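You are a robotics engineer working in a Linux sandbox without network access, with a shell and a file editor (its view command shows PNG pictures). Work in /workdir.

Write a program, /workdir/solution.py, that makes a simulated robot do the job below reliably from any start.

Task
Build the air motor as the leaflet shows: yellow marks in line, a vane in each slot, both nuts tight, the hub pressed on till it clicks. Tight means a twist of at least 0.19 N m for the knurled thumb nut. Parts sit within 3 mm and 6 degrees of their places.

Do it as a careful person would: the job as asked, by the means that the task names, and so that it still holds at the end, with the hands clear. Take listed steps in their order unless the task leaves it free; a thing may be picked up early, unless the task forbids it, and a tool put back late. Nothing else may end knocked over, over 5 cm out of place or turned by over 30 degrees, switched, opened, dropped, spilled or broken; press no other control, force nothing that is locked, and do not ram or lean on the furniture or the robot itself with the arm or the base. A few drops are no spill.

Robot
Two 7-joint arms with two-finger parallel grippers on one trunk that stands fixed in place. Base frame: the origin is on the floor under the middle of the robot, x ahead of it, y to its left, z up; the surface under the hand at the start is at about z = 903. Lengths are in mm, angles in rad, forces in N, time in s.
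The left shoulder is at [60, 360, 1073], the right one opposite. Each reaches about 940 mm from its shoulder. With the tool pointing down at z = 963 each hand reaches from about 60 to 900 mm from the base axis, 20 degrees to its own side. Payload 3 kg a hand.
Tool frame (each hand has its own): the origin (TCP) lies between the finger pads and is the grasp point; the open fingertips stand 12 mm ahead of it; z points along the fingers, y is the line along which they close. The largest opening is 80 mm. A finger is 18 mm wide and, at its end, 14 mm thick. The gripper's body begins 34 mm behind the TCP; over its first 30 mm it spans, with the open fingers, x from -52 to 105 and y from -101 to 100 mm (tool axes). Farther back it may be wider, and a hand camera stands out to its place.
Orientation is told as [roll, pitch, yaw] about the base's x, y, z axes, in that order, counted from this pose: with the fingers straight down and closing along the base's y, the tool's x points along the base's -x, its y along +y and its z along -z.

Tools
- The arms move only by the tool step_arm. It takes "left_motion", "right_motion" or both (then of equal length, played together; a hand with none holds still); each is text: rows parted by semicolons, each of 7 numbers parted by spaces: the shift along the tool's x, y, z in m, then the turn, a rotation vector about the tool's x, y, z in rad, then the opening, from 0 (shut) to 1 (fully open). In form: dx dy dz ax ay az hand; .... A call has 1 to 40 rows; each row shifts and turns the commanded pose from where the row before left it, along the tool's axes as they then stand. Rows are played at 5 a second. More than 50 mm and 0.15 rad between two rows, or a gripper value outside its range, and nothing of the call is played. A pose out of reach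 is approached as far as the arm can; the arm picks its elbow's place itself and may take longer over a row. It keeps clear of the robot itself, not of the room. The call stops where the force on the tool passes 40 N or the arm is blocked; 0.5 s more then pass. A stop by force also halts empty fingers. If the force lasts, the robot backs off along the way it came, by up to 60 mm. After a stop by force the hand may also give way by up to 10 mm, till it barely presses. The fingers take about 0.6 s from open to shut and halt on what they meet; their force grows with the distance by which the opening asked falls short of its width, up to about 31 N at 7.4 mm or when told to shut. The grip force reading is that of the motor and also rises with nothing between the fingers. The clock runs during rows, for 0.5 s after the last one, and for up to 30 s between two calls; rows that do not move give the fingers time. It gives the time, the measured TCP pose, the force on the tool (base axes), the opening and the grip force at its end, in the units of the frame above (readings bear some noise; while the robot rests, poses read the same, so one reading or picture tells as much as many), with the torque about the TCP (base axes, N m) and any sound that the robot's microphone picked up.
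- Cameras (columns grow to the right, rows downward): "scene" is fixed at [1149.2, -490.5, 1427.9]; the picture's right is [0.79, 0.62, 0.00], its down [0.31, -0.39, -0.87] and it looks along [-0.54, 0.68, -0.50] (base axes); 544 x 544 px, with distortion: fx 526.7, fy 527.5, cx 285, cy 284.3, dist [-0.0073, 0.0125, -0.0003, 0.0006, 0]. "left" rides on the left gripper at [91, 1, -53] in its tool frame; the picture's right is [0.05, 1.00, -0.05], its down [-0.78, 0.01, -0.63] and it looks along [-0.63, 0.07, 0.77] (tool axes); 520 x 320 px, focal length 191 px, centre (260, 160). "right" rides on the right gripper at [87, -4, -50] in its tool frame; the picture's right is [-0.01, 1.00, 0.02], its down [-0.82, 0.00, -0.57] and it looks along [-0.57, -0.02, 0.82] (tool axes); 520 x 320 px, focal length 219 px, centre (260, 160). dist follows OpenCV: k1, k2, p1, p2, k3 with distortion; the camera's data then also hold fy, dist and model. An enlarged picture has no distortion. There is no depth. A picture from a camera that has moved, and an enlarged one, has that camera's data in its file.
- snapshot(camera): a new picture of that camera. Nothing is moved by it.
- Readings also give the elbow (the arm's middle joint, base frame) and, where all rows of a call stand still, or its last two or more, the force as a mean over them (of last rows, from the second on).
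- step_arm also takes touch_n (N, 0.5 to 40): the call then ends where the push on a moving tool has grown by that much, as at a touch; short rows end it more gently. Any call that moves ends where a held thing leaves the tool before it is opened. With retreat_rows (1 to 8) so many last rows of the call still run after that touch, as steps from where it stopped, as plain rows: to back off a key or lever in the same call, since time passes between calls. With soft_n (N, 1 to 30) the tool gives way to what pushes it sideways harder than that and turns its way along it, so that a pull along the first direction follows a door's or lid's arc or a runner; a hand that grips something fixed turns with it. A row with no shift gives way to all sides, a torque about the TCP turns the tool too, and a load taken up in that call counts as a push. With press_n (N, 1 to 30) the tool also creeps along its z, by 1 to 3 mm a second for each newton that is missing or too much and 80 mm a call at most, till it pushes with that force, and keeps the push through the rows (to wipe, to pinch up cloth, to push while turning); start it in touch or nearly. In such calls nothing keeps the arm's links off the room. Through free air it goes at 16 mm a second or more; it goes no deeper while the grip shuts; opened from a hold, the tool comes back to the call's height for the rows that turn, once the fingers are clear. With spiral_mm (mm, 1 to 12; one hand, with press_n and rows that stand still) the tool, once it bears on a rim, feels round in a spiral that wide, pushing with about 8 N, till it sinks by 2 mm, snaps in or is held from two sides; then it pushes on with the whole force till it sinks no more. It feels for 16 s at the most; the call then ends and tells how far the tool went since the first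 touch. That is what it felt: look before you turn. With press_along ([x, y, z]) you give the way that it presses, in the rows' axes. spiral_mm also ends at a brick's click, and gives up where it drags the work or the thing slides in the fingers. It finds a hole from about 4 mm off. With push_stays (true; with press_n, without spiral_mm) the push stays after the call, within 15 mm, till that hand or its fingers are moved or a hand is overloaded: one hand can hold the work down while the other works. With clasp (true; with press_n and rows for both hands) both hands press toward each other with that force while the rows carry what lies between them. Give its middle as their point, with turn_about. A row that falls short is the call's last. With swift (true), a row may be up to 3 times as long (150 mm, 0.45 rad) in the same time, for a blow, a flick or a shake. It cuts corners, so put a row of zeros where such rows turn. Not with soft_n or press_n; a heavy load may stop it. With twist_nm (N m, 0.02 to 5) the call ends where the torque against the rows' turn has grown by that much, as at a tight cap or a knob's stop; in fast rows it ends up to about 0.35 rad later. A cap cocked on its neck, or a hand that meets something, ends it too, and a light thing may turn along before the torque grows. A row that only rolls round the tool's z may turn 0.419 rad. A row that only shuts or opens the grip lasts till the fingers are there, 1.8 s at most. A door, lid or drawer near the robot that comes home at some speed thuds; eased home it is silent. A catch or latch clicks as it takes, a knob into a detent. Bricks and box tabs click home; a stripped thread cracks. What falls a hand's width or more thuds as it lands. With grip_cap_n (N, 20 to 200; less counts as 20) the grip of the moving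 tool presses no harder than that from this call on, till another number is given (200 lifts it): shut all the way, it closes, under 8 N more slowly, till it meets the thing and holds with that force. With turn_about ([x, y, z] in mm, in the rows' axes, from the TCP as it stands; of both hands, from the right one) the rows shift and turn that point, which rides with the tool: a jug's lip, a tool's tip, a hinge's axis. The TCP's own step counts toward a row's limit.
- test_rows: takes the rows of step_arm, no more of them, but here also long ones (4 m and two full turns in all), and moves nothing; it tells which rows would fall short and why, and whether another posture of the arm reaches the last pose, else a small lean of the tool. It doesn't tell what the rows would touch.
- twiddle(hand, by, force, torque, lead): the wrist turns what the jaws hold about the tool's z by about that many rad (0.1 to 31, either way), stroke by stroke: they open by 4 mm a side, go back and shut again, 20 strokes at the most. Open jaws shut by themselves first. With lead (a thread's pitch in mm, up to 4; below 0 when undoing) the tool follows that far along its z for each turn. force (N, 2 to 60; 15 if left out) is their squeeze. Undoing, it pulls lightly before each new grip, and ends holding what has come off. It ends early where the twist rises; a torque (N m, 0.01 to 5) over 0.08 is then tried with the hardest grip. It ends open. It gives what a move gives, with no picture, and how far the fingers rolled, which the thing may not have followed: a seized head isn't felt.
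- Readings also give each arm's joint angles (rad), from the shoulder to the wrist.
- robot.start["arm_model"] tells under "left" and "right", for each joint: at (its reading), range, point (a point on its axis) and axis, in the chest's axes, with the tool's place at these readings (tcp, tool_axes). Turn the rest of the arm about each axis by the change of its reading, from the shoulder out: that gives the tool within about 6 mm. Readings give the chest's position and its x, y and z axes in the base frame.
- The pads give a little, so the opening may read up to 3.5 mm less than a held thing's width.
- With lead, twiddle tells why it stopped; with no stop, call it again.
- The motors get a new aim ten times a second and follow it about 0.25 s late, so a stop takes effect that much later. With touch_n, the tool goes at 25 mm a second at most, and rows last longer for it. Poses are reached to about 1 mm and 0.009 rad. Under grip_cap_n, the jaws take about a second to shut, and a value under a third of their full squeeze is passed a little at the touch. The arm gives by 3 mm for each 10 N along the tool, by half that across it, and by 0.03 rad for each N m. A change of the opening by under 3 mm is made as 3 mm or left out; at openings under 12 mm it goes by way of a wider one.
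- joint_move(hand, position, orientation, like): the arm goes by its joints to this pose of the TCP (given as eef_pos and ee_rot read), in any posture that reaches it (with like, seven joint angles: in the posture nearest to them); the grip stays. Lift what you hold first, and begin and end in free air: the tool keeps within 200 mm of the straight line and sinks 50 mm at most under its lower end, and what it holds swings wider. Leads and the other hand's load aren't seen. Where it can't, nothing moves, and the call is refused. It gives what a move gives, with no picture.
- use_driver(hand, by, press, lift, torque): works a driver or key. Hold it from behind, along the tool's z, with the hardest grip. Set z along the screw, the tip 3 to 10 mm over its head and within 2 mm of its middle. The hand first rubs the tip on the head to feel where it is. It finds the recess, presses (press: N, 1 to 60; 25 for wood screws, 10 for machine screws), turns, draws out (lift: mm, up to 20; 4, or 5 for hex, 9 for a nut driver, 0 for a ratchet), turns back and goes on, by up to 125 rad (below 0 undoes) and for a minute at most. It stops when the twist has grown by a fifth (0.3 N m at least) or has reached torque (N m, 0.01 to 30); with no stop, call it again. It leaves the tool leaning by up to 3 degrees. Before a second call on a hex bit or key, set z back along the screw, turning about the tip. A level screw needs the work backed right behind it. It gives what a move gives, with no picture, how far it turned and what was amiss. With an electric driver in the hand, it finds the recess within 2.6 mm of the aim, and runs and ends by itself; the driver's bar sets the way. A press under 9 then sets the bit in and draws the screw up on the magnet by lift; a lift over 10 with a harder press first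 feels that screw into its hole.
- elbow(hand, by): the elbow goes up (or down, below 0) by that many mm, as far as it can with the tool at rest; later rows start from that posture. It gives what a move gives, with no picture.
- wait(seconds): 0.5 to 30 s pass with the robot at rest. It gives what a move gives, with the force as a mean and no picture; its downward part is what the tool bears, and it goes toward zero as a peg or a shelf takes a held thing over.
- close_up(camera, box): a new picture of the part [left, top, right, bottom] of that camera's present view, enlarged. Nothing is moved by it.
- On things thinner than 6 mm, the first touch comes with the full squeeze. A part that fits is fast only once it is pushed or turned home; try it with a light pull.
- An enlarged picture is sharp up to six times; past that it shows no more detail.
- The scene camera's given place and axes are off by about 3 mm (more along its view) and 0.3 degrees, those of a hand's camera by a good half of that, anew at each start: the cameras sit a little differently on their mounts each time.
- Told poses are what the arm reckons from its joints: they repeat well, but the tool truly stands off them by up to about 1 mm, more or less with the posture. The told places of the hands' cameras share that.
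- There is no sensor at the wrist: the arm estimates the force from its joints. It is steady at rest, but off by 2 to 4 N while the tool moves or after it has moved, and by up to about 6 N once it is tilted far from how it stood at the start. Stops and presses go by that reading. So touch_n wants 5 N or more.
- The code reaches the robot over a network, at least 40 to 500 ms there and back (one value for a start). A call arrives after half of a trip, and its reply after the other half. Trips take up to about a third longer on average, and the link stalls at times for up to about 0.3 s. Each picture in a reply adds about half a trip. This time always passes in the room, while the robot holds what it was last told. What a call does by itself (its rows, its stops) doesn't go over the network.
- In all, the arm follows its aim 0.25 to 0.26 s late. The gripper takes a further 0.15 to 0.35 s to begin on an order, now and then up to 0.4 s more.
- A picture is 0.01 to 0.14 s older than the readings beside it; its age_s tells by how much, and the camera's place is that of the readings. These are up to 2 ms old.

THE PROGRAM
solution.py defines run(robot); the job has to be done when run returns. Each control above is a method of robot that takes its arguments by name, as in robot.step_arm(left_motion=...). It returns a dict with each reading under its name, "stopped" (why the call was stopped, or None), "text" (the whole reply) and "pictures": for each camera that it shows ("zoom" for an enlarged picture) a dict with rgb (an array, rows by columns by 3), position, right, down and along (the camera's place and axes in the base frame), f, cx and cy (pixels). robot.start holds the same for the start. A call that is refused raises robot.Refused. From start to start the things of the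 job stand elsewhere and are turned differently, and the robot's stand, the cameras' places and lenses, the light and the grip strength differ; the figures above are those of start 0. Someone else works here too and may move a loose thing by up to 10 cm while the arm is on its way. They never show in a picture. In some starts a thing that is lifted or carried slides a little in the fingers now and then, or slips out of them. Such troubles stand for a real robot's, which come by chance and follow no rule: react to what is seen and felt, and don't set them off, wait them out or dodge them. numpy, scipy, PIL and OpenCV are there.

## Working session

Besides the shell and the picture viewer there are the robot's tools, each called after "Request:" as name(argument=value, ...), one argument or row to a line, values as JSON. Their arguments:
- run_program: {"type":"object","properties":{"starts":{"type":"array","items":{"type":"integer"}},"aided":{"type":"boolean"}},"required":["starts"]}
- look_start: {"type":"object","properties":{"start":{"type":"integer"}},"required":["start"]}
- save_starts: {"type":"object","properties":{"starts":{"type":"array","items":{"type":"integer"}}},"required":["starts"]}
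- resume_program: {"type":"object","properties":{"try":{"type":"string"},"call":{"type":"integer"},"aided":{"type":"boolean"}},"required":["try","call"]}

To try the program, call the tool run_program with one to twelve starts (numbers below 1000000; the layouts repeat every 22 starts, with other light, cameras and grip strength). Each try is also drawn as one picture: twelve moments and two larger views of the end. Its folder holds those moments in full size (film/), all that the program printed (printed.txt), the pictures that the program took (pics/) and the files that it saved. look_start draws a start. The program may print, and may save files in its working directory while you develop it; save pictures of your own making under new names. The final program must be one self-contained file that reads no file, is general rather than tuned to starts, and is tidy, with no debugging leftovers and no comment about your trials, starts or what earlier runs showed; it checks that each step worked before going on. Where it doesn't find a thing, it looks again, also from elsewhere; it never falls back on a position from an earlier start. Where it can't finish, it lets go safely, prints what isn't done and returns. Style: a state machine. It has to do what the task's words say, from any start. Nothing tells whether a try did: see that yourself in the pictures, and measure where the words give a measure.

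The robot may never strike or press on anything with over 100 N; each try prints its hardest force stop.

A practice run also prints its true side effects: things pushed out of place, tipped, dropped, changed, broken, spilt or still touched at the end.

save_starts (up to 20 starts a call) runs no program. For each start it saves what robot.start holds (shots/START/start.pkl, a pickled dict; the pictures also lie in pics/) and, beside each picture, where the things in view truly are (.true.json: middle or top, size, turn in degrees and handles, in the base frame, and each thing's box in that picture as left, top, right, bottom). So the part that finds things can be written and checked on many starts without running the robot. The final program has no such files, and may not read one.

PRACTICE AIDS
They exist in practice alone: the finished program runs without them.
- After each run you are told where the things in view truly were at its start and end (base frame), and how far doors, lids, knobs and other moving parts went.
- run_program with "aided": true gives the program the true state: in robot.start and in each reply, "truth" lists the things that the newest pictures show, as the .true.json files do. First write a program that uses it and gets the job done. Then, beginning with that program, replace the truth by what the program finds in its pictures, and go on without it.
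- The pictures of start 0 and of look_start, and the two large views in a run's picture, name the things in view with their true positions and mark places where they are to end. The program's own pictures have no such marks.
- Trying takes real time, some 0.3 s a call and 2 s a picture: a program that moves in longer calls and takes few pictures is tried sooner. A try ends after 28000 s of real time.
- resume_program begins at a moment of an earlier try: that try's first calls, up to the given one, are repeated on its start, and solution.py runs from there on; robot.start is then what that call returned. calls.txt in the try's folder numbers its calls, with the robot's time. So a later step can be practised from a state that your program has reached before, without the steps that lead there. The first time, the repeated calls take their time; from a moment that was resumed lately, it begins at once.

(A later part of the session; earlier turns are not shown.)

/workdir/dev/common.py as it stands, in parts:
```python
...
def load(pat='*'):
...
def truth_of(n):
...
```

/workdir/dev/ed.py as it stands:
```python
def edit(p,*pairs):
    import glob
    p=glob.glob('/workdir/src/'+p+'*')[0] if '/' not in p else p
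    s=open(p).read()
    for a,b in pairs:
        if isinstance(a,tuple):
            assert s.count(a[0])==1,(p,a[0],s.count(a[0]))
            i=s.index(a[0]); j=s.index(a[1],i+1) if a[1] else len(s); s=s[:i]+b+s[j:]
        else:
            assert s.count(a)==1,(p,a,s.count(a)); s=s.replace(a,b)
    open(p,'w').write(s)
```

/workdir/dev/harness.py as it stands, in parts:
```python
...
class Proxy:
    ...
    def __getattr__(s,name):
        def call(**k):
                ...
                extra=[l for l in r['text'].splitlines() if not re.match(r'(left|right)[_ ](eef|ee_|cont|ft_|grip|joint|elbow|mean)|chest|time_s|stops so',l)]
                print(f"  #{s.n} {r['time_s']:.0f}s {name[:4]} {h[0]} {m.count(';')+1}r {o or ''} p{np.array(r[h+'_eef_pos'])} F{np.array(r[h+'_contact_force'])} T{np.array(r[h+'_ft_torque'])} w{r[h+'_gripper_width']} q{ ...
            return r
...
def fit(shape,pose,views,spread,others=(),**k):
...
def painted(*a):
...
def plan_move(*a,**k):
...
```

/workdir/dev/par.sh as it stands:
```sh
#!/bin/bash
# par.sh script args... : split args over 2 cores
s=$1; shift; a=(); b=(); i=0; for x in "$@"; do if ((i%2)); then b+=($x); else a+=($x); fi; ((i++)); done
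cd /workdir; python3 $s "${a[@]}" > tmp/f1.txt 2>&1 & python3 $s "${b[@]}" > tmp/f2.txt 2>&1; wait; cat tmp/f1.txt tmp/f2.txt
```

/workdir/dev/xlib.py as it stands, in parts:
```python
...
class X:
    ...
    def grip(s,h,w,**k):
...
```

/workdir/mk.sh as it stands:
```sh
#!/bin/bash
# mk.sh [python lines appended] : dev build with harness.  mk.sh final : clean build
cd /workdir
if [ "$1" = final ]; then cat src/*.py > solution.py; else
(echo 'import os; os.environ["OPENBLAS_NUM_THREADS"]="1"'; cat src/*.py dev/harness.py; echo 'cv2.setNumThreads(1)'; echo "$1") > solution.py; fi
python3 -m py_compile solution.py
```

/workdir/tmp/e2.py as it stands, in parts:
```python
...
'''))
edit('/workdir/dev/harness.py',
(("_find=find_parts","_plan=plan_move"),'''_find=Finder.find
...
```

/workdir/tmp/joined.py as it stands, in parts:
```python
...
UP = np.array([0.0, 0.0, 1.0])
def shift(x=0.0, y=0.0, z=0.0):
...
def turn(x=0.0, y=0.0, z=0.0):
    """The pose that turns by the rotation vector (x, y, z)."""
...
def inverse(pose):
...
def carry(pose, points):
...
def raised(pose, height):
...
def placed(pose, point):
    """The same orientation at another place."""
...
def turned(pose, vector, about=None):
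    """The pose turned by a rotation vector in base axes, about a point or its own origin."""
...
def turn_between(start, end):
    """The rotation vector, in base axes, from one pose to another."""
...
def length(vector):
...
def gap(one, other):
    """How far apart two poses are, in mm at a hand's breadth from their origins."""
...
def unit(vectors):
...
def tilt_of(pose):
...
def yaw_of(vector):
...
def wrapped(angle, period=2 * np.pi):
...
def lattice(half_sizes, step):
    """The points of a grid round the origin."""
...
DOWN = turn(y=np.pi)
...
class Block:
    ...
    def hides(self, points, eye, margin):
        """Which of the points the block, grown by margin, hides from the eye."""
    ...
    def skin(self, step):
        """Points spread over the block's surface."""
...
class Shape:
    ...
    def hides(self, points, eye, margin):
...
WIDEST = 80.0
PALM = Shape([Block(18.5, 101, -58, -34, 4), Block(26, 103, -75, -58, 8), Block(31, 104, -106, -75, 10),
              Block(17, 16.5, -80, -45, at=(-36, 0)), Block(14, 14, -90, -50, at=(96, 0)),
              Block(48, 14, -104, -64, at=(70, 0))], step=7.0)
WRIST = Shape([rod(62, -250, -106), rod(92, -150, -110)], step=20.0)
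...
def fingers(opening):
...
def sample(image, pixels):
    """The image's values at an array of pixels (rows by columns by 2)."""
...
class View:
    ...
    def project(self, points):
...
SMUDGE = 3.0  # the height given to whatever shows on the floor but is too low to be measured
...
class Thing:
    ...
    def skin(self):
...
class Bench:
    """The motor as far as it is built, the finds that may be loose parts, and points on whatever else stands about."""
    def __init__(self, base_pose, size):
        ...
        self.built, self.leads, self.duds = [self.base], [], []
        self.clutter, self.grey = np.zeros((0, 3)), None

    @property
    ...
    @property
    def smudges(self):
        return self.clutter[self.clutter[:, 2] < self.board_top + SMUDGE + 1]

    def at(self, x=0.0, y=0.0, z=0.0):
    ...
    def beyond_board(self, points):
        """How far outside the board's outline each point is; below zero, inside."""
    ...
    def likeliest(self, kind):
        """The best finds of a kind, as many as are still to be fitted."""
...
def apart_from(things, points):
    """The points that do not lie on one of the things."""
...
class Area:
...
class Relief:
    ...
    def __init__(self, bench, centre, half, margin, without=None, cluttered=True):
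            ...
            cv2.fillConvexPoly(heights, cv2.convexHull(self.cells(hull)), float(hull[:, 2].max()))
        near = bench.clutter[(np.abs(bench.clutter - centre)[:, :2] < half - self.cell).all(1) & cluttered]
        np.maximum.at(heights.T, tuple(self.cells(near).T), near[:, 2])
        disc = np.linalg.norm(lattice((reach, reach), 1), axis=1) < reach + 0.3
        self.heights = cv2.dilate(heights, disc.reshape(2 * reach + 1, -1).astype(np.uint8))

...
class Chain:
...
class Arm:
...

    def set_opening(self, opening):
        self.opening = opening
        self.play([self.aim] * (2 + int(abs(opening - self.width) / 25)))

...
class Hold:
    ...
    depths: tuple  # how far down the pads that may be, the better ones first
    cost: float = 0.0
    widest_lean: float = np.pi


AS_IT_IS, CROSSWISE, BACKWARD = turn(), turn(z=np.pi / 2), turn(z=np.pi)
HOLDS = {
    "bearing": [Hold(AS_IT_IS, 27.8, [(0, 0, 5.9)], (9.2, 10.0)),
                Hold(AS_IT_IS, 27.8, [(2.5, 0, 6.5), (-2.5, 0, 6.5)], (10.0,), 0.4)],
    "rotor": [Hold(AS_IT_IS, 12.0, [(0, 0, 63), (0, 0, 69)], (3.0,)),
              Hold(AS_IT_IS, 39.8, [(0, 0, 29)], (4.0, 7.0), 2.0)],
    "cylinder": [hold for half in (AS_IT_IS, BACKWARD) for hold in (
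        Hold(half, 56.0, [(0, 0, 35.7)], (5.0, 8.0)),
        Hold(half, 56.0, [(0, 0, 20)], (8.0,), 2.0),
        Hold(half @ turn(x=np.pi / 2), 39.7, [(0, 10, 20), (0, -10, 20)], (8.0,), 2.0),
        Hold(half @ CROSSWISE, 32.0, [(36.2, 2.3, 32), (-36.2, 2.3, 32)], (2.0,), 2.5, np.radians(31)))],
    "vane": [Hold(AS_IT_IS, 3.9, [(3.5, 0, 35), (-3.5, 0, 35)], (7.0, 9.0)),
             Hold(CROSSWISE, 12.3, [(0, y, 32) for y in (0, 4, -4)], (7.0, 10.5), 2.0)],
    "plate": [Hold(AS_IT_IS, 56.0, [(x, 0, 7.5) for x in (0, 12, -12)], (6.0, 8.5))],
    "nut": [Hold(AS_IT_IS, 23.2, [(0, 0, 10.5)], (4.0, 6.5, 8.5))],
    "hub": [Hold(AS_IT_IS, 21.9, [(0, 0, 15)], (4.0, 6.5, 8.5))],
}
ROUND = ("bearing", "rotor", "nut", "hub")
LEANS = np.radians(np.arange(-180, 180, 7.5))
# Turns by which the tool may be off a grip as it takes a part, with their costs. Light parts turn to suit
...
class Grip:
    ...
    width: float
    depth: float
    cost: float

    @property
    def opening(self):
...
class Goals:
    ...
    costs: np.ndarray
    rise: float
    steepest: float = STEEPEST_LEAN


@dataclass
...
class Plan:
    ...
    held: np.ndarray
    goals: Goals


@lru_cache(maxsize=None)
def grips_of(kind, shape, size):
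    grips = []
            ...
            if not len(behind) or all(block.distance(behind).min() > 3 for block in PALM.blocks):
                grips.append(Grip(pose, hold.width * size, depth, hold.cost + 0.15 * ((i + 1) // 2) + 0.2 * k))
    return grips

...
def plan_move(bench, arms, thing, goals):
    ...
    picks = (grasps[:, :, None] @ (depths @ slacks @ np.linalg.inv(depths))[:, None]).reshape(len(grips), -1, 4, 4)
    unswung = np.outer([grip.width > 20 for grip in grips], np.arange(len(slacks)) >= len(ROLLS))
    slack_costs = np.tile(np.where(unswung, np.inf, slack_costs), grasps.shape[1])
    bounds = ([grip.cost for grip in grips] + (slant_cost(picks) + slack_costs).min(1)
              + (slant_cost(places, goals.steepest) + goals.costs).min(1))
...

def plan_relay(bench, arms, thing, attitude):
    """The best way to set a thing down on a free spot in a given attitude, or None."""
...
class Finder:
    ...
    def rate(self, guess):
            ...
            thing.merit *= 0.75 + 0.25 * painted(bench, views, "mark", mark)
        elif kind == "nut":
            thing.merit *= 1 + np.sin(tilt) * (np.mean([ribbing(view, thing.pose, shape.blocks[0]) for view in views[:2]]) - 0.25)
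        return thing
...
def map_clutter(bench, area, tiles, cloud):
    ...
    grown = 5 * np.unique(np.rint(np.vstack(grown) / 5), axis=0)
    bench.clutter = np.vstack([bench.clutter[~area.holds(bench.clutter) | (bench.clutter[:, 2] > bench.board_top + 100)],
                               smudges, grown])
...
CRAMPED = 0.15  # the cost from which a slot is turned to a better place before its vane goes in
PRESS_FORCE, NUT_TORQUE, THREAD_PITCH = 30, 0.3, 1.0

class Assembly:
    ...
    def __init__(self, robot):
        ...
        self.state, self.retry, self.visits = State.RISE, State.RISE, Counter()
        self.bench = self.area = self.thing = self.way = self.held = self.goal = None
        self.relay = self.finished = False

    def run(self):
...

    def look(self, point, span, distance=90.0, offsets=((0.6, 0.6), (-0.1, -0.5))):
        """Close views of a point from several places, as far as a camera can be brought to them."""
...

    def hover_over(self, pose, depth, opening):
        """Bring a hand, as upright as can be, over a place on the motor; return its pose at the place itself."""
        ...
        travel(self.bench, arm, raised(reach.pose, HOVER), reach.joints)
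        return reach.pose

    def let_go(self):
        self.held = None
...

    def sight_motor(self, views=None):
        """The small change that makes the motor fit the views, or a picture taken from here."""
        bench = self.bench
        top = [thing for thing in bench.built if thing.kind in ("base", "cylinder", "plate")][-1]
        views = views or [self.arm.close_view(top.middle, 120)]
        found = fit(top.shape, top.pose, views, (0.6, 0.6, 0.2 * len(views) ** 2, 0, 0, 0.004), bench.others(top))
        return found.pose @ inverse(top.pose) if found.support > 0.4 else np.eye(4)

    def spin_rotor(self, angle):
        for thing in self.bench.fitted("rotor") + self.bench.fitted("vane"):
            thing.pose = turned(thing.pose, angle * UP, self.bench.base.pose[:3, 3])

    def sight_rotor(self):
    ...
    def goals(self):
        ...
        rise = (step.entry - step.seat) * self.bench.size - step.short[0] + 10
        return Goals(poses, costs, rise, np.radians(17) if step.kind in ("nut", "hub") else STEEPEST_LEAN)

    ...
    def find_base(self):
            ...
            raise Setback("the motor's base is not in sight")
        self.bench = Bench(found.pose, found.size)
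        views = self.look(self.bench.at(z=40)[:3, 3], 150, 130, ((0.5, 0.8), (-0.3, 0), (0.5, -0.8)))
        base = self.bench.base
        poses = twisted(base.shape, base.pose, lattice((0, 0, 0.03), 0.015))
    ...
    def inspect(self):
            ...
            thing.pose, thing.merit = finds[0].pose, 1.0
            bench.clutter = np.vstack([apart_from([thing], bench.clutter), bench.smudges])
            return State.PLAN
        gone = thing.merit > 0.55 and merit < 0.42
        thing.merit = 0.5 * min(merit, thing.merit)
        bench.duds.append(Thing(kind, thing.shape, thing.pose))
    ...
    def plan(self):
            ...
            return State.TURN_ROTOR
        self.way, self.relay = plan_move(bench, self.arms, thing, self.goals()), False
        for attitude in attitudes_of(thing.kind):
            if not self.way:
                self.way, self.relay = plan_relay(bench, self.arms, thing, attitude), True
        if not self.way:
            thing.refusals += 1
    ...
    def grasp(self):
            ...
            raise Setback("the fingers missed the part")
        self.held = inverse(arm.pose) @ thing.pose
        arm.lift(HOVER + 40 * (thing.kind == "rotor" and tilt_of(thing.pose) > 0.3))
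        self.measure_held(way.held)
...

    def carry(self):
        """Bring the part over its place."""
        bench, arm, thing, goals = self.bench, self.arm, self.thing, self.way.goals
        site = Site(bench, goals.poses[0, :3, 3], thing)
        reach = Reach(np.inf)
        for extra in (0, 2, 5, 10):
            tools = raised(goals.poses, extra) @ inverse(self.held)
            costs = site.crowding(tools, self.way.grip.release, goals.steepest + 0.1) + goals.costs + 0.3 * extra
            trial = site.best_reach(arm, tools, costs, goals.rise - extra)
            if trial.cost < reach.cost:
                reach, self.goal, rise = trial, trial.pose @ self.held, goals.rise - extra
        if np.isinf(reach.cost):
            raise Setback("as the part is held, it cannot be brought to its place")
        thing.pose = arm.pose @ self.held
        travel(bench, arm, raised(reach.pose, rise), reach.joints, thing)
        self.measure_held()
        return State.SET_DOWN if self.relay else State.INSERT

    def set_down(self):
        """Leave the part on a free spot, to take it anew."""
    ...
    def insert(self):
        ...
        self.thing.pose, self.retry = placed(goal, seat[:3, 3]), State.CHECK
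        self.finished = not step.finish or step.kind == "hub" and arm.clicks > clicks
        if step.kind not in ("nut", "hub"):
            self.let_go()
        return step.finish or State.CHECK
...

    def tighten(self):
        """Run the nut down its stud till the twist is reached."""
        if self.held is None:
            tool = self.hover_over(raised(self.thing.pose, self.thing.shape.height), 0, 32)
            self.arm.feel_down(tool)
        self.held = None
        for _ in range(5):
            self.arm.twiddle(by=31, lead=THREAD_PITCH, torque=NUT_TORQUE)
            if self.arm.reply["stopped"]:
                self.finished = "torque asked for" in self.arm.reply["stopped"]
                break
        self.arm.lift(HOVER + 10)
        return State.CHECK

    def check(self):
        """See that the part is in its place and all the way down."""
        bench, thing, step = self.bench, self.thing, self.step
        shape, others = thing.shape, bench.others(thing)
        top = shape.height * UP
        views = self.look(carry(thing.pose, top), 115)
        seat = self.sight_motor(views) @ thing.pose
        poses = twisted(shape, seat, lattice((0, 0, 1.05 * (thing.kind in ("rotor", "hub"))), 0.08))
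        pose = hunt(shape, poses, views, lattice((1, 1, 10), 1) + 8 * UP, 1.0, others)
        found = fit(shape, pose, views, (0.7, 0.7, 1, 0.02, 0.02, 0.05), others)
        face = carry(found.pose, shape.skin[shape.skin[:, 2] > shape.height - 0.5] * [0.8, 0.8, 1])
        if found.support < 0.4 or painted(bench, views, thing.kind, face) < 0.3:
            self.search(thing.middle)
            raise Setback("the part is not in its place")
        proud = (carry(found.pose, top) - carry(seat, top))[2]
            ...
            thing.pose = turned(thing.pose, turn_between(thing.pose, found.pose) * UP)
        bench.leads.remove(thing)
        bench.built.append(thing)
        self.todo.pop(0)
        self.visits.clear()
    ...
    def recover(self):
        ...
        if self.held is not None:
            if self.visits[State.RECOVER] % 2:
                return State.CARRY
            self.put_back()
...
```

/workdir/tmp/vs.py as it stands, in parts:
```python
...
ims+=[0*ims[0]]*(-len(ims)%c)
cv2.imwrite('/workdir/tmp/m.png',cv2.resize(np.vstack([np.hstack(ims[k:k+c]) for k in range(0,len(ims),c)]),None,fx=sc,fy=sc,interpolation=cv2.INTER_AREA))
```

```bash
cd /workdir
cat > tmp/x_nut.py <<'EOF'
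RESUME=('020_start2206','268_inspect')
def experiment(job):
    arm=job.arms[1]; arm.note(ROBOT.start); arm.aim=arm.pose; arm.opening=0
    def truth():
        r=ROBOT.snapshot(camera='right')
        return [t['yaw'] for t in (r['truth']['things'] if isinstance(r['truth'],dict) else r['truth']) if 'nut' in t['name'] and t['centre'][2]>960]
    home=arm.aim; q0=arm.joints[6]; sunk=0
    lo,hi=-2.6-q0,1.8-q0
    def at(a,z): return raised(home,-z)@turn(z=a)
    a=0
    def back():
        arm.opening=27.5
        arm.play([arm.aim]+[arm.aim@turn(z=x) for x in np.linspace(0,lo-a,12)[1:]]+[at(lo,sunk)])
        arm.opening=0
    def diff(label,t=False):
        a=np.array(arm.reply['right_ft_torque']); s=(arm.reply['stopped'] or '')[:20]; arm.opening=27.5; arm.play([arm.aim])
        print('TRUTH',label,a-arm.reply['right_ft_torque'],s,truth() if t else ''); arm.opening=0
    for k in range(7):
        back()
        arm.play([arm.aim]+[arm.aim@turn(z=x) for x in np.linspace(0,hi-lo,12)[1:]]); a=hi
        if k>3: diff('free')
        sunk+=(hi-lo)/6.283
    back(); y=truth()[0]
    arm.play([arm.aim]+[arm.aim@turn(z=x) for x in np.linspace(0,np.radians(y-30),6)[1:]]); diff('to30',True)
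    for i in range(8):
        arm.play([arm.aim,arm.aim@turn(z=0.06)]); diff('step',True)
    for v in (0.4,0.2,0.1,0.05):
        arm.play([arm.aim]+[arm.aim@turn(z=v*k) for k in (1,2)]); diff(f'speed {v}')
    back()
    for t in (0.3,0.4,0.5,0.7):
        arm.play([arm.aim]); arm.play([arm.aim@turn(z=0.1*k) for k in range(1,8)],twist_nm=t); diff(f'twist {t}')
    for t in (0.3,0.5,0.8):
        arm.twiddle(by=0.4,torque=t); print('TRUTH tw',t,arm.reply['stopped'],arm.reply['fingers rolled'] if 'fingers rolled' in arm.reply else '',truth())
EOF
./mk.sh "$(cat tmp/x_nut.py)"
```

```text
(no output)
```

Request:
resume_program(
  try="020_start2206",
  call=311,
  aided=true,
)

```text
start 2206: the program ran to its end; ended at 812 s after 55 calls; force stops 0; side effects: the hand isn't clear of wv bearing1; picture: runs/023_start2206/film.png
truly, at the start (base frame, mm): ball bearing middle [652.0, -82.0, 916.0], turned -101.0 degrees; ball bearing middle [665.0, -16.0, 916.0], turned -101.0 degrees; slotted rotor middle [787.0, -75.0, 944.0], turned 147.0 degrees; red motor cylinder middle [744.0, 10.0, 925.0], turned 155.0 degrees; rotor vane middle [628.0, -124.0, 924.0], turned 94.0 degrees; rotor vane middle [615.0, -182.0, 924.0], turned 66.0 degrees; rotor vane middle [627.0, -249.0, 924.0], turned 77.0 degrees; rotor vane middle [601.0, -275.0, 924.0], turned 86.0 degrees; motor end plate middle [720.0, -414.0, 919.0], turned -101.0 degrees; knurled thumb nut middle [800.0, -442.0, 905.0], turned 71.0 degrees; knurled thumb nut middle [819.0, -174.0, 913.0], turned 99.0 degrees; orange drive hub middle [618.0, -307.0, 916.0], turned 0.0 degrees; motor leaflet middle [786.0, 303.0, 1027.0], turned -106.0 degrees; vice jaw middle [488.0,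 -626.0, 963.0], slid to 0.0 (shut 0.0, open 80.0); vice screw bar middle [414.0, -612.0, 940.0], turned to 0.0 degrees (shut 0.0, open 200.0); motor kit board middle [704.0, -220.0, 905.0], turned -101.0 degrees
truly, at the end (base frame, mm): ball bearing middle [734.0, -225.0, 983.0], turned -152.0 degrees; slotted rotor middle [733.0, -225.0, 967.0], turned -100.0 degrees; red motor cylinder middle [733.0, -225.0, 956.0], turned -101.0 degrees; motor end plate middle [733.0, -225.0, 981.0], turned -101.0 degrees; knurled thumb nut middle [800.0, -442.0, 905.0], turned 71.0 degrees; knurled thumb nut middle [740.0, -187.0, 995.0], turned 5.0 degrees; orange drive hub middle [619.0, -309.0, 916.0], turned -90.0 degrees; air motor base middle [733.0, -225.0, 953.0], turned -101.0 degrees; motor kit board middle [704.0, -220.0, 905.0], turned -101.0 degrees; short air tube middle [927.0, -249.0, 900.0], turned 73.0 degrees; pipe plug middle [908.0, -49.0, 899.0], turned -77.0 degrees; long air tube middle [960.0, -291.0, 900.0], turned 78.0 degrees; open-ended two-port block middle [986.0, -175.0, 907.0], turned -136.0 degrees; pipe plug middle [955.0, -18.0, 899.0], turned -87.0 degrees; pipe plug middle [893.0, 51.0, 899.0], turned -104.0 degrees; marker pen middle [913.0, -454.0, 902.0], turned 24.0 degrees
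truly, parts that move: vice jaw slides from 0 (shut) to 80 (open) mm: 0 at the start, 0 to 0 on the way, 0 at the end; vice screw bar turns from 0 (shut) to 200 (open) degrees: 0 at the start, 0 to 0 on the way, 0 at the end
ine 1826, in call
    r=getattr(s.r,name)(**k)
           ~~~~~~~~~~~~^^
Refused: row 13 steps farther than a row can; nothing moved

todo 4 calls 323 cpu 1 MB 103
```

```bash
cd /workdir; grep -E "TRUTH|Error|Refus|heard" runs/023_start2206/log.txt | cut -c6-130
```

```text
 free [ 0.04 -0.36 -0.07]  
 free [ 0.11 -0.45  0.09]  
 free [ 0.02 -0.2   0.01]  
 to30 [-0.13 -0.38  0.08]  [30.0]
 step [-0.06 -0.27 -0.02]  [27.0]
 step [-0.03 -0.08  0.16]  [24.0]
 step [-0.16 -0.08  0.26]  [21.0]
 step [ 0.06 -0.02  0.28]  [19.0]
 step [-0.06 -0.16  0.29]  [16.0]
 step [-0.01 -0.11  0.21]  [13.0]
 step [ 0.04 -0.03  0.24]  [13.0]
 step [-0.2  -0.22  0.23]  [13.0]
 speed 0.4 [-0.2  -0.05  0.07]  
 speed 0.2 [-0.02 -0.09  0.15]  
 speed 0.1 [-0.07  0.09 -0.02]  
 speed 0.05 [-0.11  0.08  0.23]  
aise Refused(got["refused"])
ed: row 13 steps farther than a row can; nothing moved
```

```bash
cd /workdir
cp -r src tmp/src_ctx5a; cat > tmp/e.py <<'EOF'
import sys; sys.path.insert(0,'dev')
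from ed import edit
edit('d_',
('''        self.clutter, self.grey = np.zeros((0, 3)), None
''','''        self.tall, self.smudges, self.grey = np.zeros((0, 3)), np.zeros((0, 3)), None
'''),
('''    def smudges(self):
        return self.clutter[self.clutter[:, 2] < self.board_top + SMUDGE + 1]
''','''    def clutter(self):
        return np.vstack([self.tall, self.smudges])
'''),
('''        near = bench.clutter[(np.abs(bench.clutter - centre)[:, :2] < half - self.cell).all(1) & cluttered]
        np.maximum.at(heights.T, tuple(self.cells(near).T), near[:, 2])
''','''        if cluttered:
            near = bench.clutter
            near = near[(np.abs(near[:, :2] - centre[:2]) < half - self.cell).all(1)]
            np.maximum.at(heights.T, tuple(self.cells(near).T), near[:, 2])
'''))
edit('g_',
(('''    bench.clutter = np.vstack([bench.clutter[~area''',None),'''    bench.tall = np.vstack([bench.tall[~area.holds(bench.tall) | (bench.beyond_board(bench.tall) > 0)], grown])
    bench.smudges = np.vstack([bench.smudges[~area.holds(bench.smudges)], smudges])
'''),
('''        elif kind == "nut":
''','''        elif kind == "vane" and tilt > 1:
            ends = carry(thing.pose, np.array([4, -4, shape.height - 4, shape.height + 4])[:, None] * UP)
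            colours = np.log(sample(views[0].rgb, views[0].project(ends)[None])[0] + 10)
            thing.merit *= np.clip(5 * np.abs(colours[::2] - colours[1::2]).max(1).min(), 0.4, 1)
        elif kind == "nut":
'''))
edit('e_',
('''    def set_opening(self, opening):
''','''    def spin(self, angle, swing=0.4, **options):
        """Let the fingers get to their opening, then turn clockwise about the upright line through the TCP."""
        axis, swing = (self.aim[:3, 2], swing) if tilt_of(self.aim) > np.pi - 0.02 else (-UP, min(swing, 0.14))
        angles = np.linspace(0, angle, int(abs(angle) / swing) + 2)
        return self.play([turned(self.aim, part * axis) for part in angles], **options)

    def set_opening(self, opening):
'''))
edit('f_',
('''    cost: float = 0.0
    widest_lean''','''    play: float  # by how much one pad may sit higher on the part, and the other lower
    cost: float = 0.0
    widest_lean'''),
(('''HOLDS = {''','''ROUND = '''),'''HOLDS = {
    "bearing": [Hold(AS_IT_IS, 27.8, [(0, 0, 5.9)], (9.2, 10.0), 2.0),
                Hold(AS_IT_IS, 27.8, [(2.5, 0, 6.5), (-2.5, 0, 6.5)], (10.0,), 1.0, 0.4)],
    "rotor": [Hold(AS_IT_IS, 12.0, [(0, 0, 63), (0, 0, 69)], (3.0,), 2.0),
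              Hold(AS_IT_IS, 39.8, [(0, 0, 29)], (4.0, 7.0), 4.5, 2.0)],
    "cylinder": [hold for half in (AS_IT_IS, BACKWARD) for hold in (
        Hold(half, 56.0, [(0, 0, 35.7)], (5.0, 8.0), 2.0),
        Hold(half, 56.0, [(0, 0, 31)], (4.0,), 6.0, 0.5),
        Hold(half, 56.0, [(0, 0, 20)], (8.0,), 8.0, 2.0),
        Hold(half @ turn(x=np.pi / 2), 39.7, [(0, 10, 20), (0, -10, 20)], (8.0,), 6.0, 2.0),
        Hold(half @ CROSSWISE, 32.0, [(36.2, 2.3, 32), (-36.2, 2.3, 32)], (2.0,), 4.5, 2.5, np.radians(31)))],
    "vane": [Hold(AS_IT_IS, 3.9, [(3.5, 0, 35), (-3.5, 0, 35)], (7.0, 9.0), 1.0),
             Hold(CROSSWISE, 12.3, [(0, y, 32) for y in (0, 4, -4)], (7.0, 10.5), 2.0, 2.0)],
    "plate": [Hold(AS_IT_IS, 56.0, [(x, 0, 7.5) for x in (0, 12, -12)], (6.0, 8.5), 4.0)],
    "nut": [Hold(AS_IT_IS, 23.2, [(0, 0, 10.5)], (4.0, 6.5, 8.5), 3.5)],
    "hub": [Hold(AS_IT_IS, 21.9, [(0, 0, 15)], (4.0, 6.5, 8.5), 3.5)],
}
'''),
('''    depth: float
    cost: float
''','''    depth: float
    steepest_roll: float
    cost: float
'''),
('''    rise: float
    steepest: float = STEEPEST_LEAN
''','''    rise: float
    on_motor: bool = False
    steepest: float = STEEPEST_LEAN
'''),
('''                grips.append(Grip(pose, hold.width * size, depth, hold.cost + 0.15 * ((i + 1) // 2) + 0.2 * k))
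''','''                cost = hold.cost + 0.15 * ((i + 1) // 2) + 0.2 * k
                grips.append(Grip(pose, hold.width * size, depth, 2 * hold.play / hold.width, cost))
'''),
('''    unswung = np.outer([grip.width > 20 for grip in grips], np.arange(len(slacks)) >= len(ROLLS))
    slack_costs = np.tile(np.where(unswung, np.inf, slack_costs), grasps.shape[1])
''','''    barred = [(np.abs(slacks[:, 2, 1]) > grip.steepest_roll) | (slacks[:, 0, 0] < 0.9) & (grip.width > 20) for grip in grips]
    slack_costs = np.tile(np.where(barred, np.inf, slack_costs), grasps.shape[1])
'''),
(('''def plan_relay(''',None),'''def resting_places(bench, arms, thing, attitude):
    """The goals at which a thing can be set down on the board in a given attitude."""
    tips = np.radians([0, 10, -10, 20, -20] if thing.kind in ("nut", "hub") else [0])
    turns = [(spin @ attitude @ half @ turn(y=tip), 2.5 * abs(tip))
             for spin in spins(24) for half in spins(1 + (thing.kind in ROUND and attitude[2, 2] < 0.9)) for tip in tips]
    for spot in free_spots(bench, arms, thing):
        poses = np.array([resting(thing.shape, pose, spot) for pose, _ in turns])
        costs = np.array([cost + 2 * (1 + pose[0, 2]) * (pose[2, 2] < 0.8) for pose, cost in turns])
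        costs[Relief(bench, spot, 130, 4.0, thing).headroom(poses, thing.shape.skin) < -1] = np.inf
        yield Goals(poses, costs, 20)


def plan_delivery(bench, arm, thing, held, opening, goals):
    """The best reach that brings a thing, held as it is, to one of the goals or a little above, and its rise."""
    site, ways = Site(bench, goals.poses[0, :3, 3], thing), []
    for extra in (0, 2, 5, 10):
        tools = raised(goals.poses, extra) @ inverse(held)
        costs = site.crowding(tools, opening, goals.steepest + 0.1) + goals.costs + 0.3 * extra
        ways.append((site.best_reach(arm, tools, costs, goals.rise - extra), goals.rise - extra))
    return min(ways, key=lambda way: way[0].cost)


def sweep(arm, goal, joints):
    """The poses and postures that the arm passes as its joints go evenly to those of a goal."""
    count = int(max(np.abs(joints - arm.joints).max() / 0.12, length((goal - arm.pose)[:3, 3]) / 28)) + 2
    shares = np.linspace(0, 1, count)
    postures = arm.joints + shares[:, None] * (joints - arm.joints)
    path = arm.chain.forward(postures)[0]
    slips = np.array([np.r_[(true - told)[:3, 3], turn_between(told, true)]
                      for told, true in ((path[0], arm.aim), (path[-1], goal))])
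    slips = np.c_[1 - shares, shares] @ slips
    return np.array([shift(*slip[:3]) @ turned(pose, slip[3:]) for pose, slip in zip(path, slips)]), postures


def travel(bench, arm, goal, joints, load=None):
    """Take the tool to a pose, along the sweep of the joints but over low things and round tall ones."""
    plain, postures = sweep(arm, goal, joints)
    bulk = np.vstack([fingers(round(arm.width)).skin[::3], fingers(round(arm.opening)).skin[::3], PALM.skin, WRIST.skin])
    if load:
        bulk = np.vstack([bulk, carry(inverse(arm.pose), load.skin)])
    parts, whole = (Relief(bench, bench.base.middle, 900, 20.0, load, cluttered) for cluttered in (False, True))
    lengthwise = bench.base.pose[:3, 0]
    inward = np.clip((bench.base.middle - plain[:, :3, 3]) @ lengthwise / 150, -1, 1)[:, None] * lengthwise
    routes = []
    for sidesteps in itertools.product((0, 40, 80, 120), repeat=2):
        path = plain.copy()
        path[:, :3, 3] += np.linspace(*sidesteps, len(path))[:, None] * inward
        legs = [[placed(plain[k], point) for point in np.linspace(plain[k, :3, 3], path[k, :3, 3], 4)] for k in (0, -1)]
        room = whole.headroom(path, bulk)
        room[[0, -1]] = np.minimum(room[[0, -1]], [parts.headroom(np.array(leg), bulk).min() for leg in legs])
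        heights = path[:, 2, 3] + np.maximum(14 - room, 0)
        heights = np.max([heights, np.r_[heights[1:], 0], np.r_[0, heights[:-1]]], axis=0)
        path[:, 2, 3] = np.minimum(np.maximum.accumulate(heights), np.maximum.accumulate(heights[::-1])[::-1])
        climbs = (path - plain)[:, 2, 3]
        routes.append((climbs.max() + climbs[0] + climbs[-1] + 0.7 * sum(sidesteps), path))
    path = min(routes, key=lambda route: route[0])[1]
    for _ in range(12):
        postures, reached = arm.chain.solve(path, postures, rounds=12)
        if reached.all():
            break
        path[~reached, :2, 3] += 6 * unit(arm.chain.shoulder[:2] - path[~reached, :2, 3])
    corners = [raised(plain[k], (path[k] - plain[k])[2, 3]) for k in (0, -1)]
    out, back = ([corner] if gap(corner, path[k]) > 30 else [] for corner, k in zip(corners, (0, -1)))
    arm.go(*out, *path, *back, goal)


def plan_look(bench, arms, at_hand, thing, point, distance, earlier):
    """An arm and a reach that have a point of a thing in plain sight, from another side than the earlier views."""
    turns = np.vstack([spins(24) @ DOWN @ turn(y=pitch) for pitch in np.radians([0, 15, -15, 30, -30, 45, -45])])
    sights = np.array([stretch * np.array([aside, -0.25, 1]) for stretch in (1, 1.5, 2.2) for aside in (0, -0.5, 0.5)])
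    site, ways = Site(bench, point), []
    for arm in arms:
        poses = np.vstack([shift(*point) @ turns @ shift(*-sight) for sight in carry(arm.mount, distance * sights)])
        eyes = (poses @ arm.mount)[:, :3, 3]
        rays = unit(eyes - point)
        costs = site.crowding(raised(poses, -30), WIDEST) + 2 * (sights[:, 2] - 1).repeat(len(turns))
        costs += 0.3 * (arm is not at_hand) + 3 * np.abs(rays[:, 2] - 0.86)
        for view in earlier:
            costs += 8 * np.maximum(rays @ unit(view.eye - point) - 0.72, 0)
        for (shape, pose), margin in itertools.product(bench.others(thing), (2, 7)):
            costs += 0.4 * shape.hides(carry(inverse(pose), eyes), carry(inverse(pose), point + 1.5 * margin * UP), margin)
        ways.append((arm, site.best_reach(arm, poses, costs, 0)))
    return min(ways, key=lambda way: way[1].cost)
'''))
edit('h_',
('''PRESS_FORCE, NUT_TORQUE, THREAD_PITCH = 30, 0.3, 1.0''','''PRESS_FORCE, NUT_TORQUE, NUT_TURNS = 30, 0.28, 7'''),
('''self.way = self.held = self.goal = None
        self.relay = self.finished = False
''','''self.way = self.held = self.goal = None
        self.finished = False
'''),
(('''    def look(self''','''    def hover_over'''),'''    def look(self, point, span, distance=155.0, count=2):
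        """Close views of a point from several sides, as far as a camera can be brought there."""
        views, arms = [], self.arms
        for _ in range(count):
            arm, reach = plan_look(self.bench, arms, self.arm, self.thing, point, distance, views)
            if np.isfinite(reach.cost):
                self.use(arm).opening = WIDEST
                travel(self.bench, arm, reach.pose, reach.joints)
                views.append(arm.close_view(point, span))
                arms = [arm]
        return views

'''),
('''        return reach.pose

''','''        return shift(*carry(self.sight_motor(), pose[:3, 3]) - pose[:3, 3]) @ reach.pose

    def stroke(self, tool):
        """How far back and how far on, clockwise, the hand is free to turn about the upright line through its TCP."""
        arm, angles = self.arm, lattice((5.0,), 0.1)
        poses = np.array([turned(tool, -angle * UP) for angle in angles])
        free = arm.chain.solve(poses, arm.joints + angles * np.eye(7)[6])[1]
        free &= np.isfinite(Site(self.bench, tool[:3, 3], self.thing).crowding(raised(poses, 3), 0))
        barred = angles[~free, 0]
        back = barred[barred < 0].max(initial=-4.5) + 0.1
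        return back, min(barred[barred > 0].min(initial=4.5) - 0.1, back + 4.4)

'''),
(('''    def sight_motor''','''    def spin_rotor'''),'''    def sight_motor(self, views=None):
        """Make the motor fit the views, or a picture taken from here; return the small change."""
        bench = self.bench
        top = [thing for thing in bench.built if thing.kind in ("base", "cylinder", "plate") and thing is not self.thing][-1]
        views = views or [self.arm.close_view(top.middle, 120)]
        found = fit(top.shape, top.pose, views, (0.6, 0.6, 0.2 * len(views) ** 2, 0, 0, 0.004), bench.others(top))
        change = found.pose @ inverse(top.pose) if found.support > 0.5 else np.eye(4)
        for thing in bench.built:
            thing.pose = change @ thing.pose
        return change

'''),
('''        return Goals(poses, costs, rise, np.radians''','''        return Goals(poses, costs, rise, True, np.radians'''),
('''        self.bench = Bench(found.pose, found.size)
        views = self.look(self.bench.at(z=40)[:3, 3], 150, 130, ((0.5, 0.8), (-0.3, 0), (0.5, -0.8)))
''','''        self.bench, self.arm = Bench(found.pose, found.size), self.arms[int(found.pose[1, 3] < 0)]
        views = self.look(self.bench.at(z=40)[:3, 3], 160, 190, 3)
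'''),
('''            bench.clutter = np.vstack([apart_from([thing], bench.clutter), bench.smudges])
''','''            bench.tall = apart_from([thing], bench.tall)
'''),
('''        gone = thing.merit > 0.55 and merit < 0.42
''','''        gone = merit < 0.42 and (thing.merit == 1 or thing.merit > 0.55 and not self.visits[State.SURVEY])
'''),
('''        self.way, self.relay = plan_move(bench, self.arms, thing, self.goals()), False
        for attitude in attitudes_of(thing.kind):
            if not self.way:
                self.way, self.relay = plan_relay(bench, self.arms, thing, attitude), True
''','''        self.way = plan_move(bench, self.arms, thing, self.goals())
        for attitude in attitudes_of(thing.kind):
            if not self.way:
                ways = [plan_move(bench, self.arms, thing, goals) for goals in resting_places(bench, self.arms, thing, attitude)]
                self.way = min(filter(None, ways), key=lambda way: way.cost, default=None)
'''),
(('''    def carry(self):''','''    def set_down'''),'''    def carry(self):
        """Bring the part over its place or, if that cannot be done or has failed twice, over a free spot."""
        bench, arm, thing, way = self.bench, self.arm, self.thing, self.way
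        way.offers += 1
        spots = (goals for attitude in attitudes_of(thing.kind) for goals in resting_places(bench, [arm], thing, attitude))
        for goals in itertools.chain([way.goals] * (way.offers < 3), spots):
            reach, rise = plan_delivery(bench, arm, thing, self.held, way.grip.release, goals)
            if np.isfinite(reach.cost):
                self.goal, thing.pose = reach.pose @ self.held, arm.pose @ self.held
                travel(bench, arm, raised(reach.pose, rise), reach.joints, thing)
                self.measure_held()
                if gap(self.goal @ inverse(self.held), reach.pose) > 8:
                    return State.CARRY
                return State.INSERT if goals.on_motor else State.SET_DOWN
        self.put_back()
        return State.INSPECT

'''),
('''        self.finished = not step.finish or step.kind == "hub" and arm.clicks > clicks
        if step.kind not in ("nut", "hub"):
''','''        self.bench.leads.remove(self.thing)
        self.bench.built.append(self.thing)
        self.finished = not step.finish or step.kind == "hub" and arm.clicks > clicks
        if step.kind != "hub":
'''),
(('''    def tighten(self):''','''    def check(self)'''),'''    def tighten(self):
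        """Run the nut down its stud stroke by stroke, till it twice withstands a slow turn with the full twist."""
        nut, firm = self.thing, 0
        loose = round(2 * nut.shape.blocks[0].radius + 5.3)
        tool = self.hover_over(raised(nut.pose, nut.shape.height), 0, loose)
        arm = self.arm
        if arm.feel_down(tool) > 3:
            raise Setback("the fingers did not get round the nut")
        back, on = self.stroke(tool)
        middle = turned(tool, -(back + on) / 2 * UP)
        for _ in range(int(2 * np.pi * NUT_TURNS / max(on - back, 1)) + 2):
            arm.opening = loose
            arm.spin(turn_between(middle, arm.aim)[2] - (on - back) / 2)
            arm.go(turned(tool, -back * UP))
            arm.opening = 0
            firm = 0 if arm.spin(0.17, 0.03, twist_nm=NUT_TORQUE) else firm + 1
            if firm == 2:
                self.finished = True
                break
            if not firm:
                arm.spin(on - back - 0.17, twist_nm=1.5 * NUT_TORQUE)
        arm.set_opening(loose)
        arm.lift(HOVER + 10)
        return State.CHECK

'''),
('''        shape, others = thing.shape, bench.others(thing)
        top = shape.height * UP
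        views = self.look(carry(thing.pose, top), 115)
        seat = self.sight_motor(views) @ thing.pose
''','''        shape, top, again = thing.shape, thing.shape.height * UP, self.doubted
        views = self.look(carry(thing.pose, top), 115, count=2 + again)
        self.sight_motor(views)
        seat, others = thing.pose, bench.others(thing)
'''),
('''lattice((1, 1, 10), 1) + 8 * UP''','''lattice((2, 2, 9), 1) + 9 * UP'''),
('''        if found.support < 0.4 or painted(bench, views, thing.kind, face) < 0.3:
            self.search(thing.middle)
''','''        missing = painted(bench, views, thing.kind, face) < 0.3 or found.support < (0.25 if thing.kind == "vane" else 0.4)
        self.doubted = missing and not again
        if self.doubted:
            return State.CHECK
        if missing:
            bench.built.remove(thing)
            self.search(thing.middle)
'''),
('''        bench.leads.remove(thing)
        bench.built.append(thing)
        self.todo.pop(0)''','''        self.todo.pop(0)'''),
('''        self.finished = False
''','''        self.finished = self.doubted = False
'''),
('''            if self.visits[State.RECOVER] % 2:
''','''            if self.way.offers < 4:
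'''),
('''        self.held = inverse(arm.pose) @ thing.pose
''','''        self.held = inverse(arm.pose) @ thing.pose
'''),
)
edit('f_',('''    goals: Goals


@lru''','''    goals: Goals
    offers: int = 0


@lru'''))
edit('/workdir/dev/harness.py',("w{r[h+'_gripper_width']} q","w{r[h+'_gripper_width']} g{r[h+'_grip_force']:.0f} q"))
EOF
python3 tmp/e.py && ./mk.sh
cat > dev/plantest.py <<'EOF'
from common import *
G=load('*'); globals().update(G); cv2.setNumThreads(1)
rng=np.random.default_rng(int(os.environ.get('SEED',0)))
class R: pass
def world(n):
    T=truth_of(n); r=R(); r.start=pickle.load(open(f'/workdir/shots/{n}/start.pkl','rb'))
    job=Assembly(r); f=f'/workdir/tmp/stock{n}.pkl'; leads=[]; dz=0
    if os.path.exists(f):
        S=pickle.load(open(f,'rb')); b=Bench(S['pose'],S['size']); c=S['clutter']; low=c[:,2]<b.board_top+4
        b.tall,b.smudges=c[~low],c[low]; leads=[Thing(k,b.shapes[k],p) for k,p,m in S['leads']]; dz=b.board_top-T['base'][2]
    else:
        b=Bench(shift(*T['base'])@turn(z=T['yaw']),T['s']); b.smudges=carry(b.at(-55,-105,3),lattice((155,10,0),4))
    job.bench=b
    for t in T['things']:
        c=np.array(t['centre'])+[0,0,dz]
        m=[l for l in leads if l.kind==t['kind'] and length(l.middle-c)<6 and abs(np.degrees(tilt_of(l.pose))-t['tilt'])<15]
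        S=b.shapes[t['kind']]; yaw=np.radians(t['yaw']) if t['tilt']<20 else rng.uniform(0,6.28)
        A=m[0].pose if m and t['tilt']>3 else turn(z=yaw)@turn(y=np.radians(t['tilt']))
        b.leads.append(Thing(t['kind'],S,placed(A,c-A[:3,:3]@S.middle)))
    b.tall=apart_from(b.leads,b.tall)
    return job
if __name__=='__main__':
  for n in (map(int,sys.argv[1:]) if sys.argv[1:] else range(22)):
    job=world(n); b=job.bench; out=[];t0=time.time()
    while job.todo:
        st=job.step; o=[]
        for k in range(5):
            th=job.thing=min(b.likeliest(st.kind),key=lambda l:l.refusals)
            try:
                if job.plan() is State.TURN_ROTOR:
                    e=min(job.seats(),key=lambda e:e[1])
                    job.spin_rotor(wrapped(yaw_of(b.base.pose[:3,1])-yaw_of(e[0][:3,0]))); continue
            except Setback: o.append('NONE'); 
            if not job.way:
                if th.refusals>1 or len(b.likeliest(st.kind))<2: break
                continue
            p=job.way; o.append(f"{p.arm.name[0]}{p.cost:.1f}/{180-np.degrees(tilt_of(p.pick.pose)):.0f}")
            held=shift(*rng.normal(0,[.6,.2,.6]))@turn(*rng.normal(0,.012,3))@p.held
            re,_=plan_delivery(b,p.arm,th,held,p.grip.release,p.goals)
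            if np.isinf(re.cost): o.append('BAD'); break
            if p.goals.on_motor: break
            th.pose=p.goals.poses[re.index]; th.pose=settled(b,th)
        if len(o)>1 or 'NONE' in o or p.cost>1.5: out.append(st.kind[:3]+':'+'>'.join(o))
        th.pose=min(job.seats(),key=lambda s:s[1])[0]; b.leads.remove(th)
        if st.kind=='rotor': th.pose=th.pose@turn(z=.1)
        b.built.append(th)
        job.todo.pop(0)
    print(n,' '.join(out),f'{time.time()-t0:.0f}s',flush=True)
EOF
timeout 570 dev/par.sh dev/plantest.py 0 2 3 4 5 7 8 11 12 13 16 17 18 21 6 9
```

```text
0 rot:l2.4/19 cyl:l4.3/30 van:r2.5/16 van:l1.6/8 hub:l3.5/19>r0.1/0 13s
3 rot:l2.5/30 cyl:NONE van:l2.2/16 pla:NONE hub:NONE 25s
5 cyl:NONE van:r3.6/22 van:r2.0/16 nut:r4.1/13>r0.1/0 hub:r1.0/10>BAD 24s
8 pla:r2.6/8 nut:l4.6/32>r0.3/7 hub:r2.2/10>BAD 20s
12 cyl:r3.6/11>r0.5/0 van:r2.4/16 pla:r2.3/23 nut:NONE hub:NONE 50s
16 bea:r1.8/0 rot:NONE nut:r2.4/8 hub:NONE 37s
18 cyl:r2.7/8 hub:r4.2/42>r0.1/0 11s
6 van:r1.9/16 nut:r4.4/23>r0.1/0 hub:r4.3/45>r0.1/0 11s
2 bea:r1.8/23>r0.6/0 rot:r2.6/27>r0.6/8 cyl:l4.7/22>r0.3/0 van:r2.3/16 bea:NONE nut:r3.2/8 hub:r4.4/36>r0.1/0 35s
4 cyl:l3.3/19>r0.1/0>l4.0/19 van:r2.6/17 van:r1.7/16 van:r1.7/16 nut:l3.1/36>r0.2/0 hub:r4.1/23>BAD 16s
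7 bea:r0.6/0>r0.9/8>r0.9/8>r0.9/8>r0.9/8 cyl:NONE van:r0.6/0>r0.6/15>r0.6/15>r0.8/0>r0.8/0 van:r0.6/0>r0.7/0>r0.7/0>r0.7/0 van:r2.4/0>r0.6/15>r0.6/15>r0.6/15 van:r2.6/19>r0.9/0>r0.7/0>r0.7/0 pla:r3.5/23 nut:r2.3/8 nut:NONE hub:r4.1/36>r0.9/8 58s
11 cyl:l4.3/22>l0.5/0 van:l2.3/14 nut:l2.9/32>r0.1/0 hub:r4.7/43>l0.1/0 18s
13 bea:r0.3/0>r0.1/0>r0.1/0>r0.1/0>r0.1/0 cyl:NONE van:l3.4/16 van:l3.3/16 van:l4.8/22 van:l3.5/16 pla:NONE hub:NONE 39s
17 cyl:r4.0/14>r0.5/0 nut:r2.4/8>r0.7/15 hub:r3.6/45>r0.1/0 16s
21 cyl:l2.3/16 van:l2.0/16 nut:NONE>r0.1/0 nut:NONE hub:NONE 50s
9 van:l2.2/14 van:l2.1/17 nut:l1.7/16 hub:l0.2/0>l3.3/22>l0.1/0 10s
```

```bash
cd /workdir && cat > dev/cmap.py <<'EOF'
from plantest import *
def cmap(b,label=''):
    r=Relief(b,b.base.pose[:3,3],560,6.0); P=carry(b.at(0,0)@turn(),lattice((440,230,0),2)); h=(r.under(P)[:,2]-b.table_top).reshape(441,231).T[::-1]
    im=cv2.applyColorMap((np.sqrt(h.clip(0,300)/300)*255).astype('u1'),cv2.COLORMAP_TURBO)
    for t in b.leads:
        if t.merit>0.9:
            p=carry(inverse(b.base.pose),t.middle); cv2.putText(im,t.kind[0],(int(p[0]/2+216),int(119-p[1]/2)),0,0.4,(0,0,0),1)
    cv2.putText(im,label,(3,220),0,0.6,(255,255,255),1)
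    return im
if __name__=='__main__':
    mont([cmap(world(int(a)).bench,a) for a in sys.argv[1:]],'/workdir/tmp/m.png',3,1.1)
EOF
python3 dev/cmap.py 2 3 4 5 7 8 11 12 13 16 17 21
```

```text
(no output)
```

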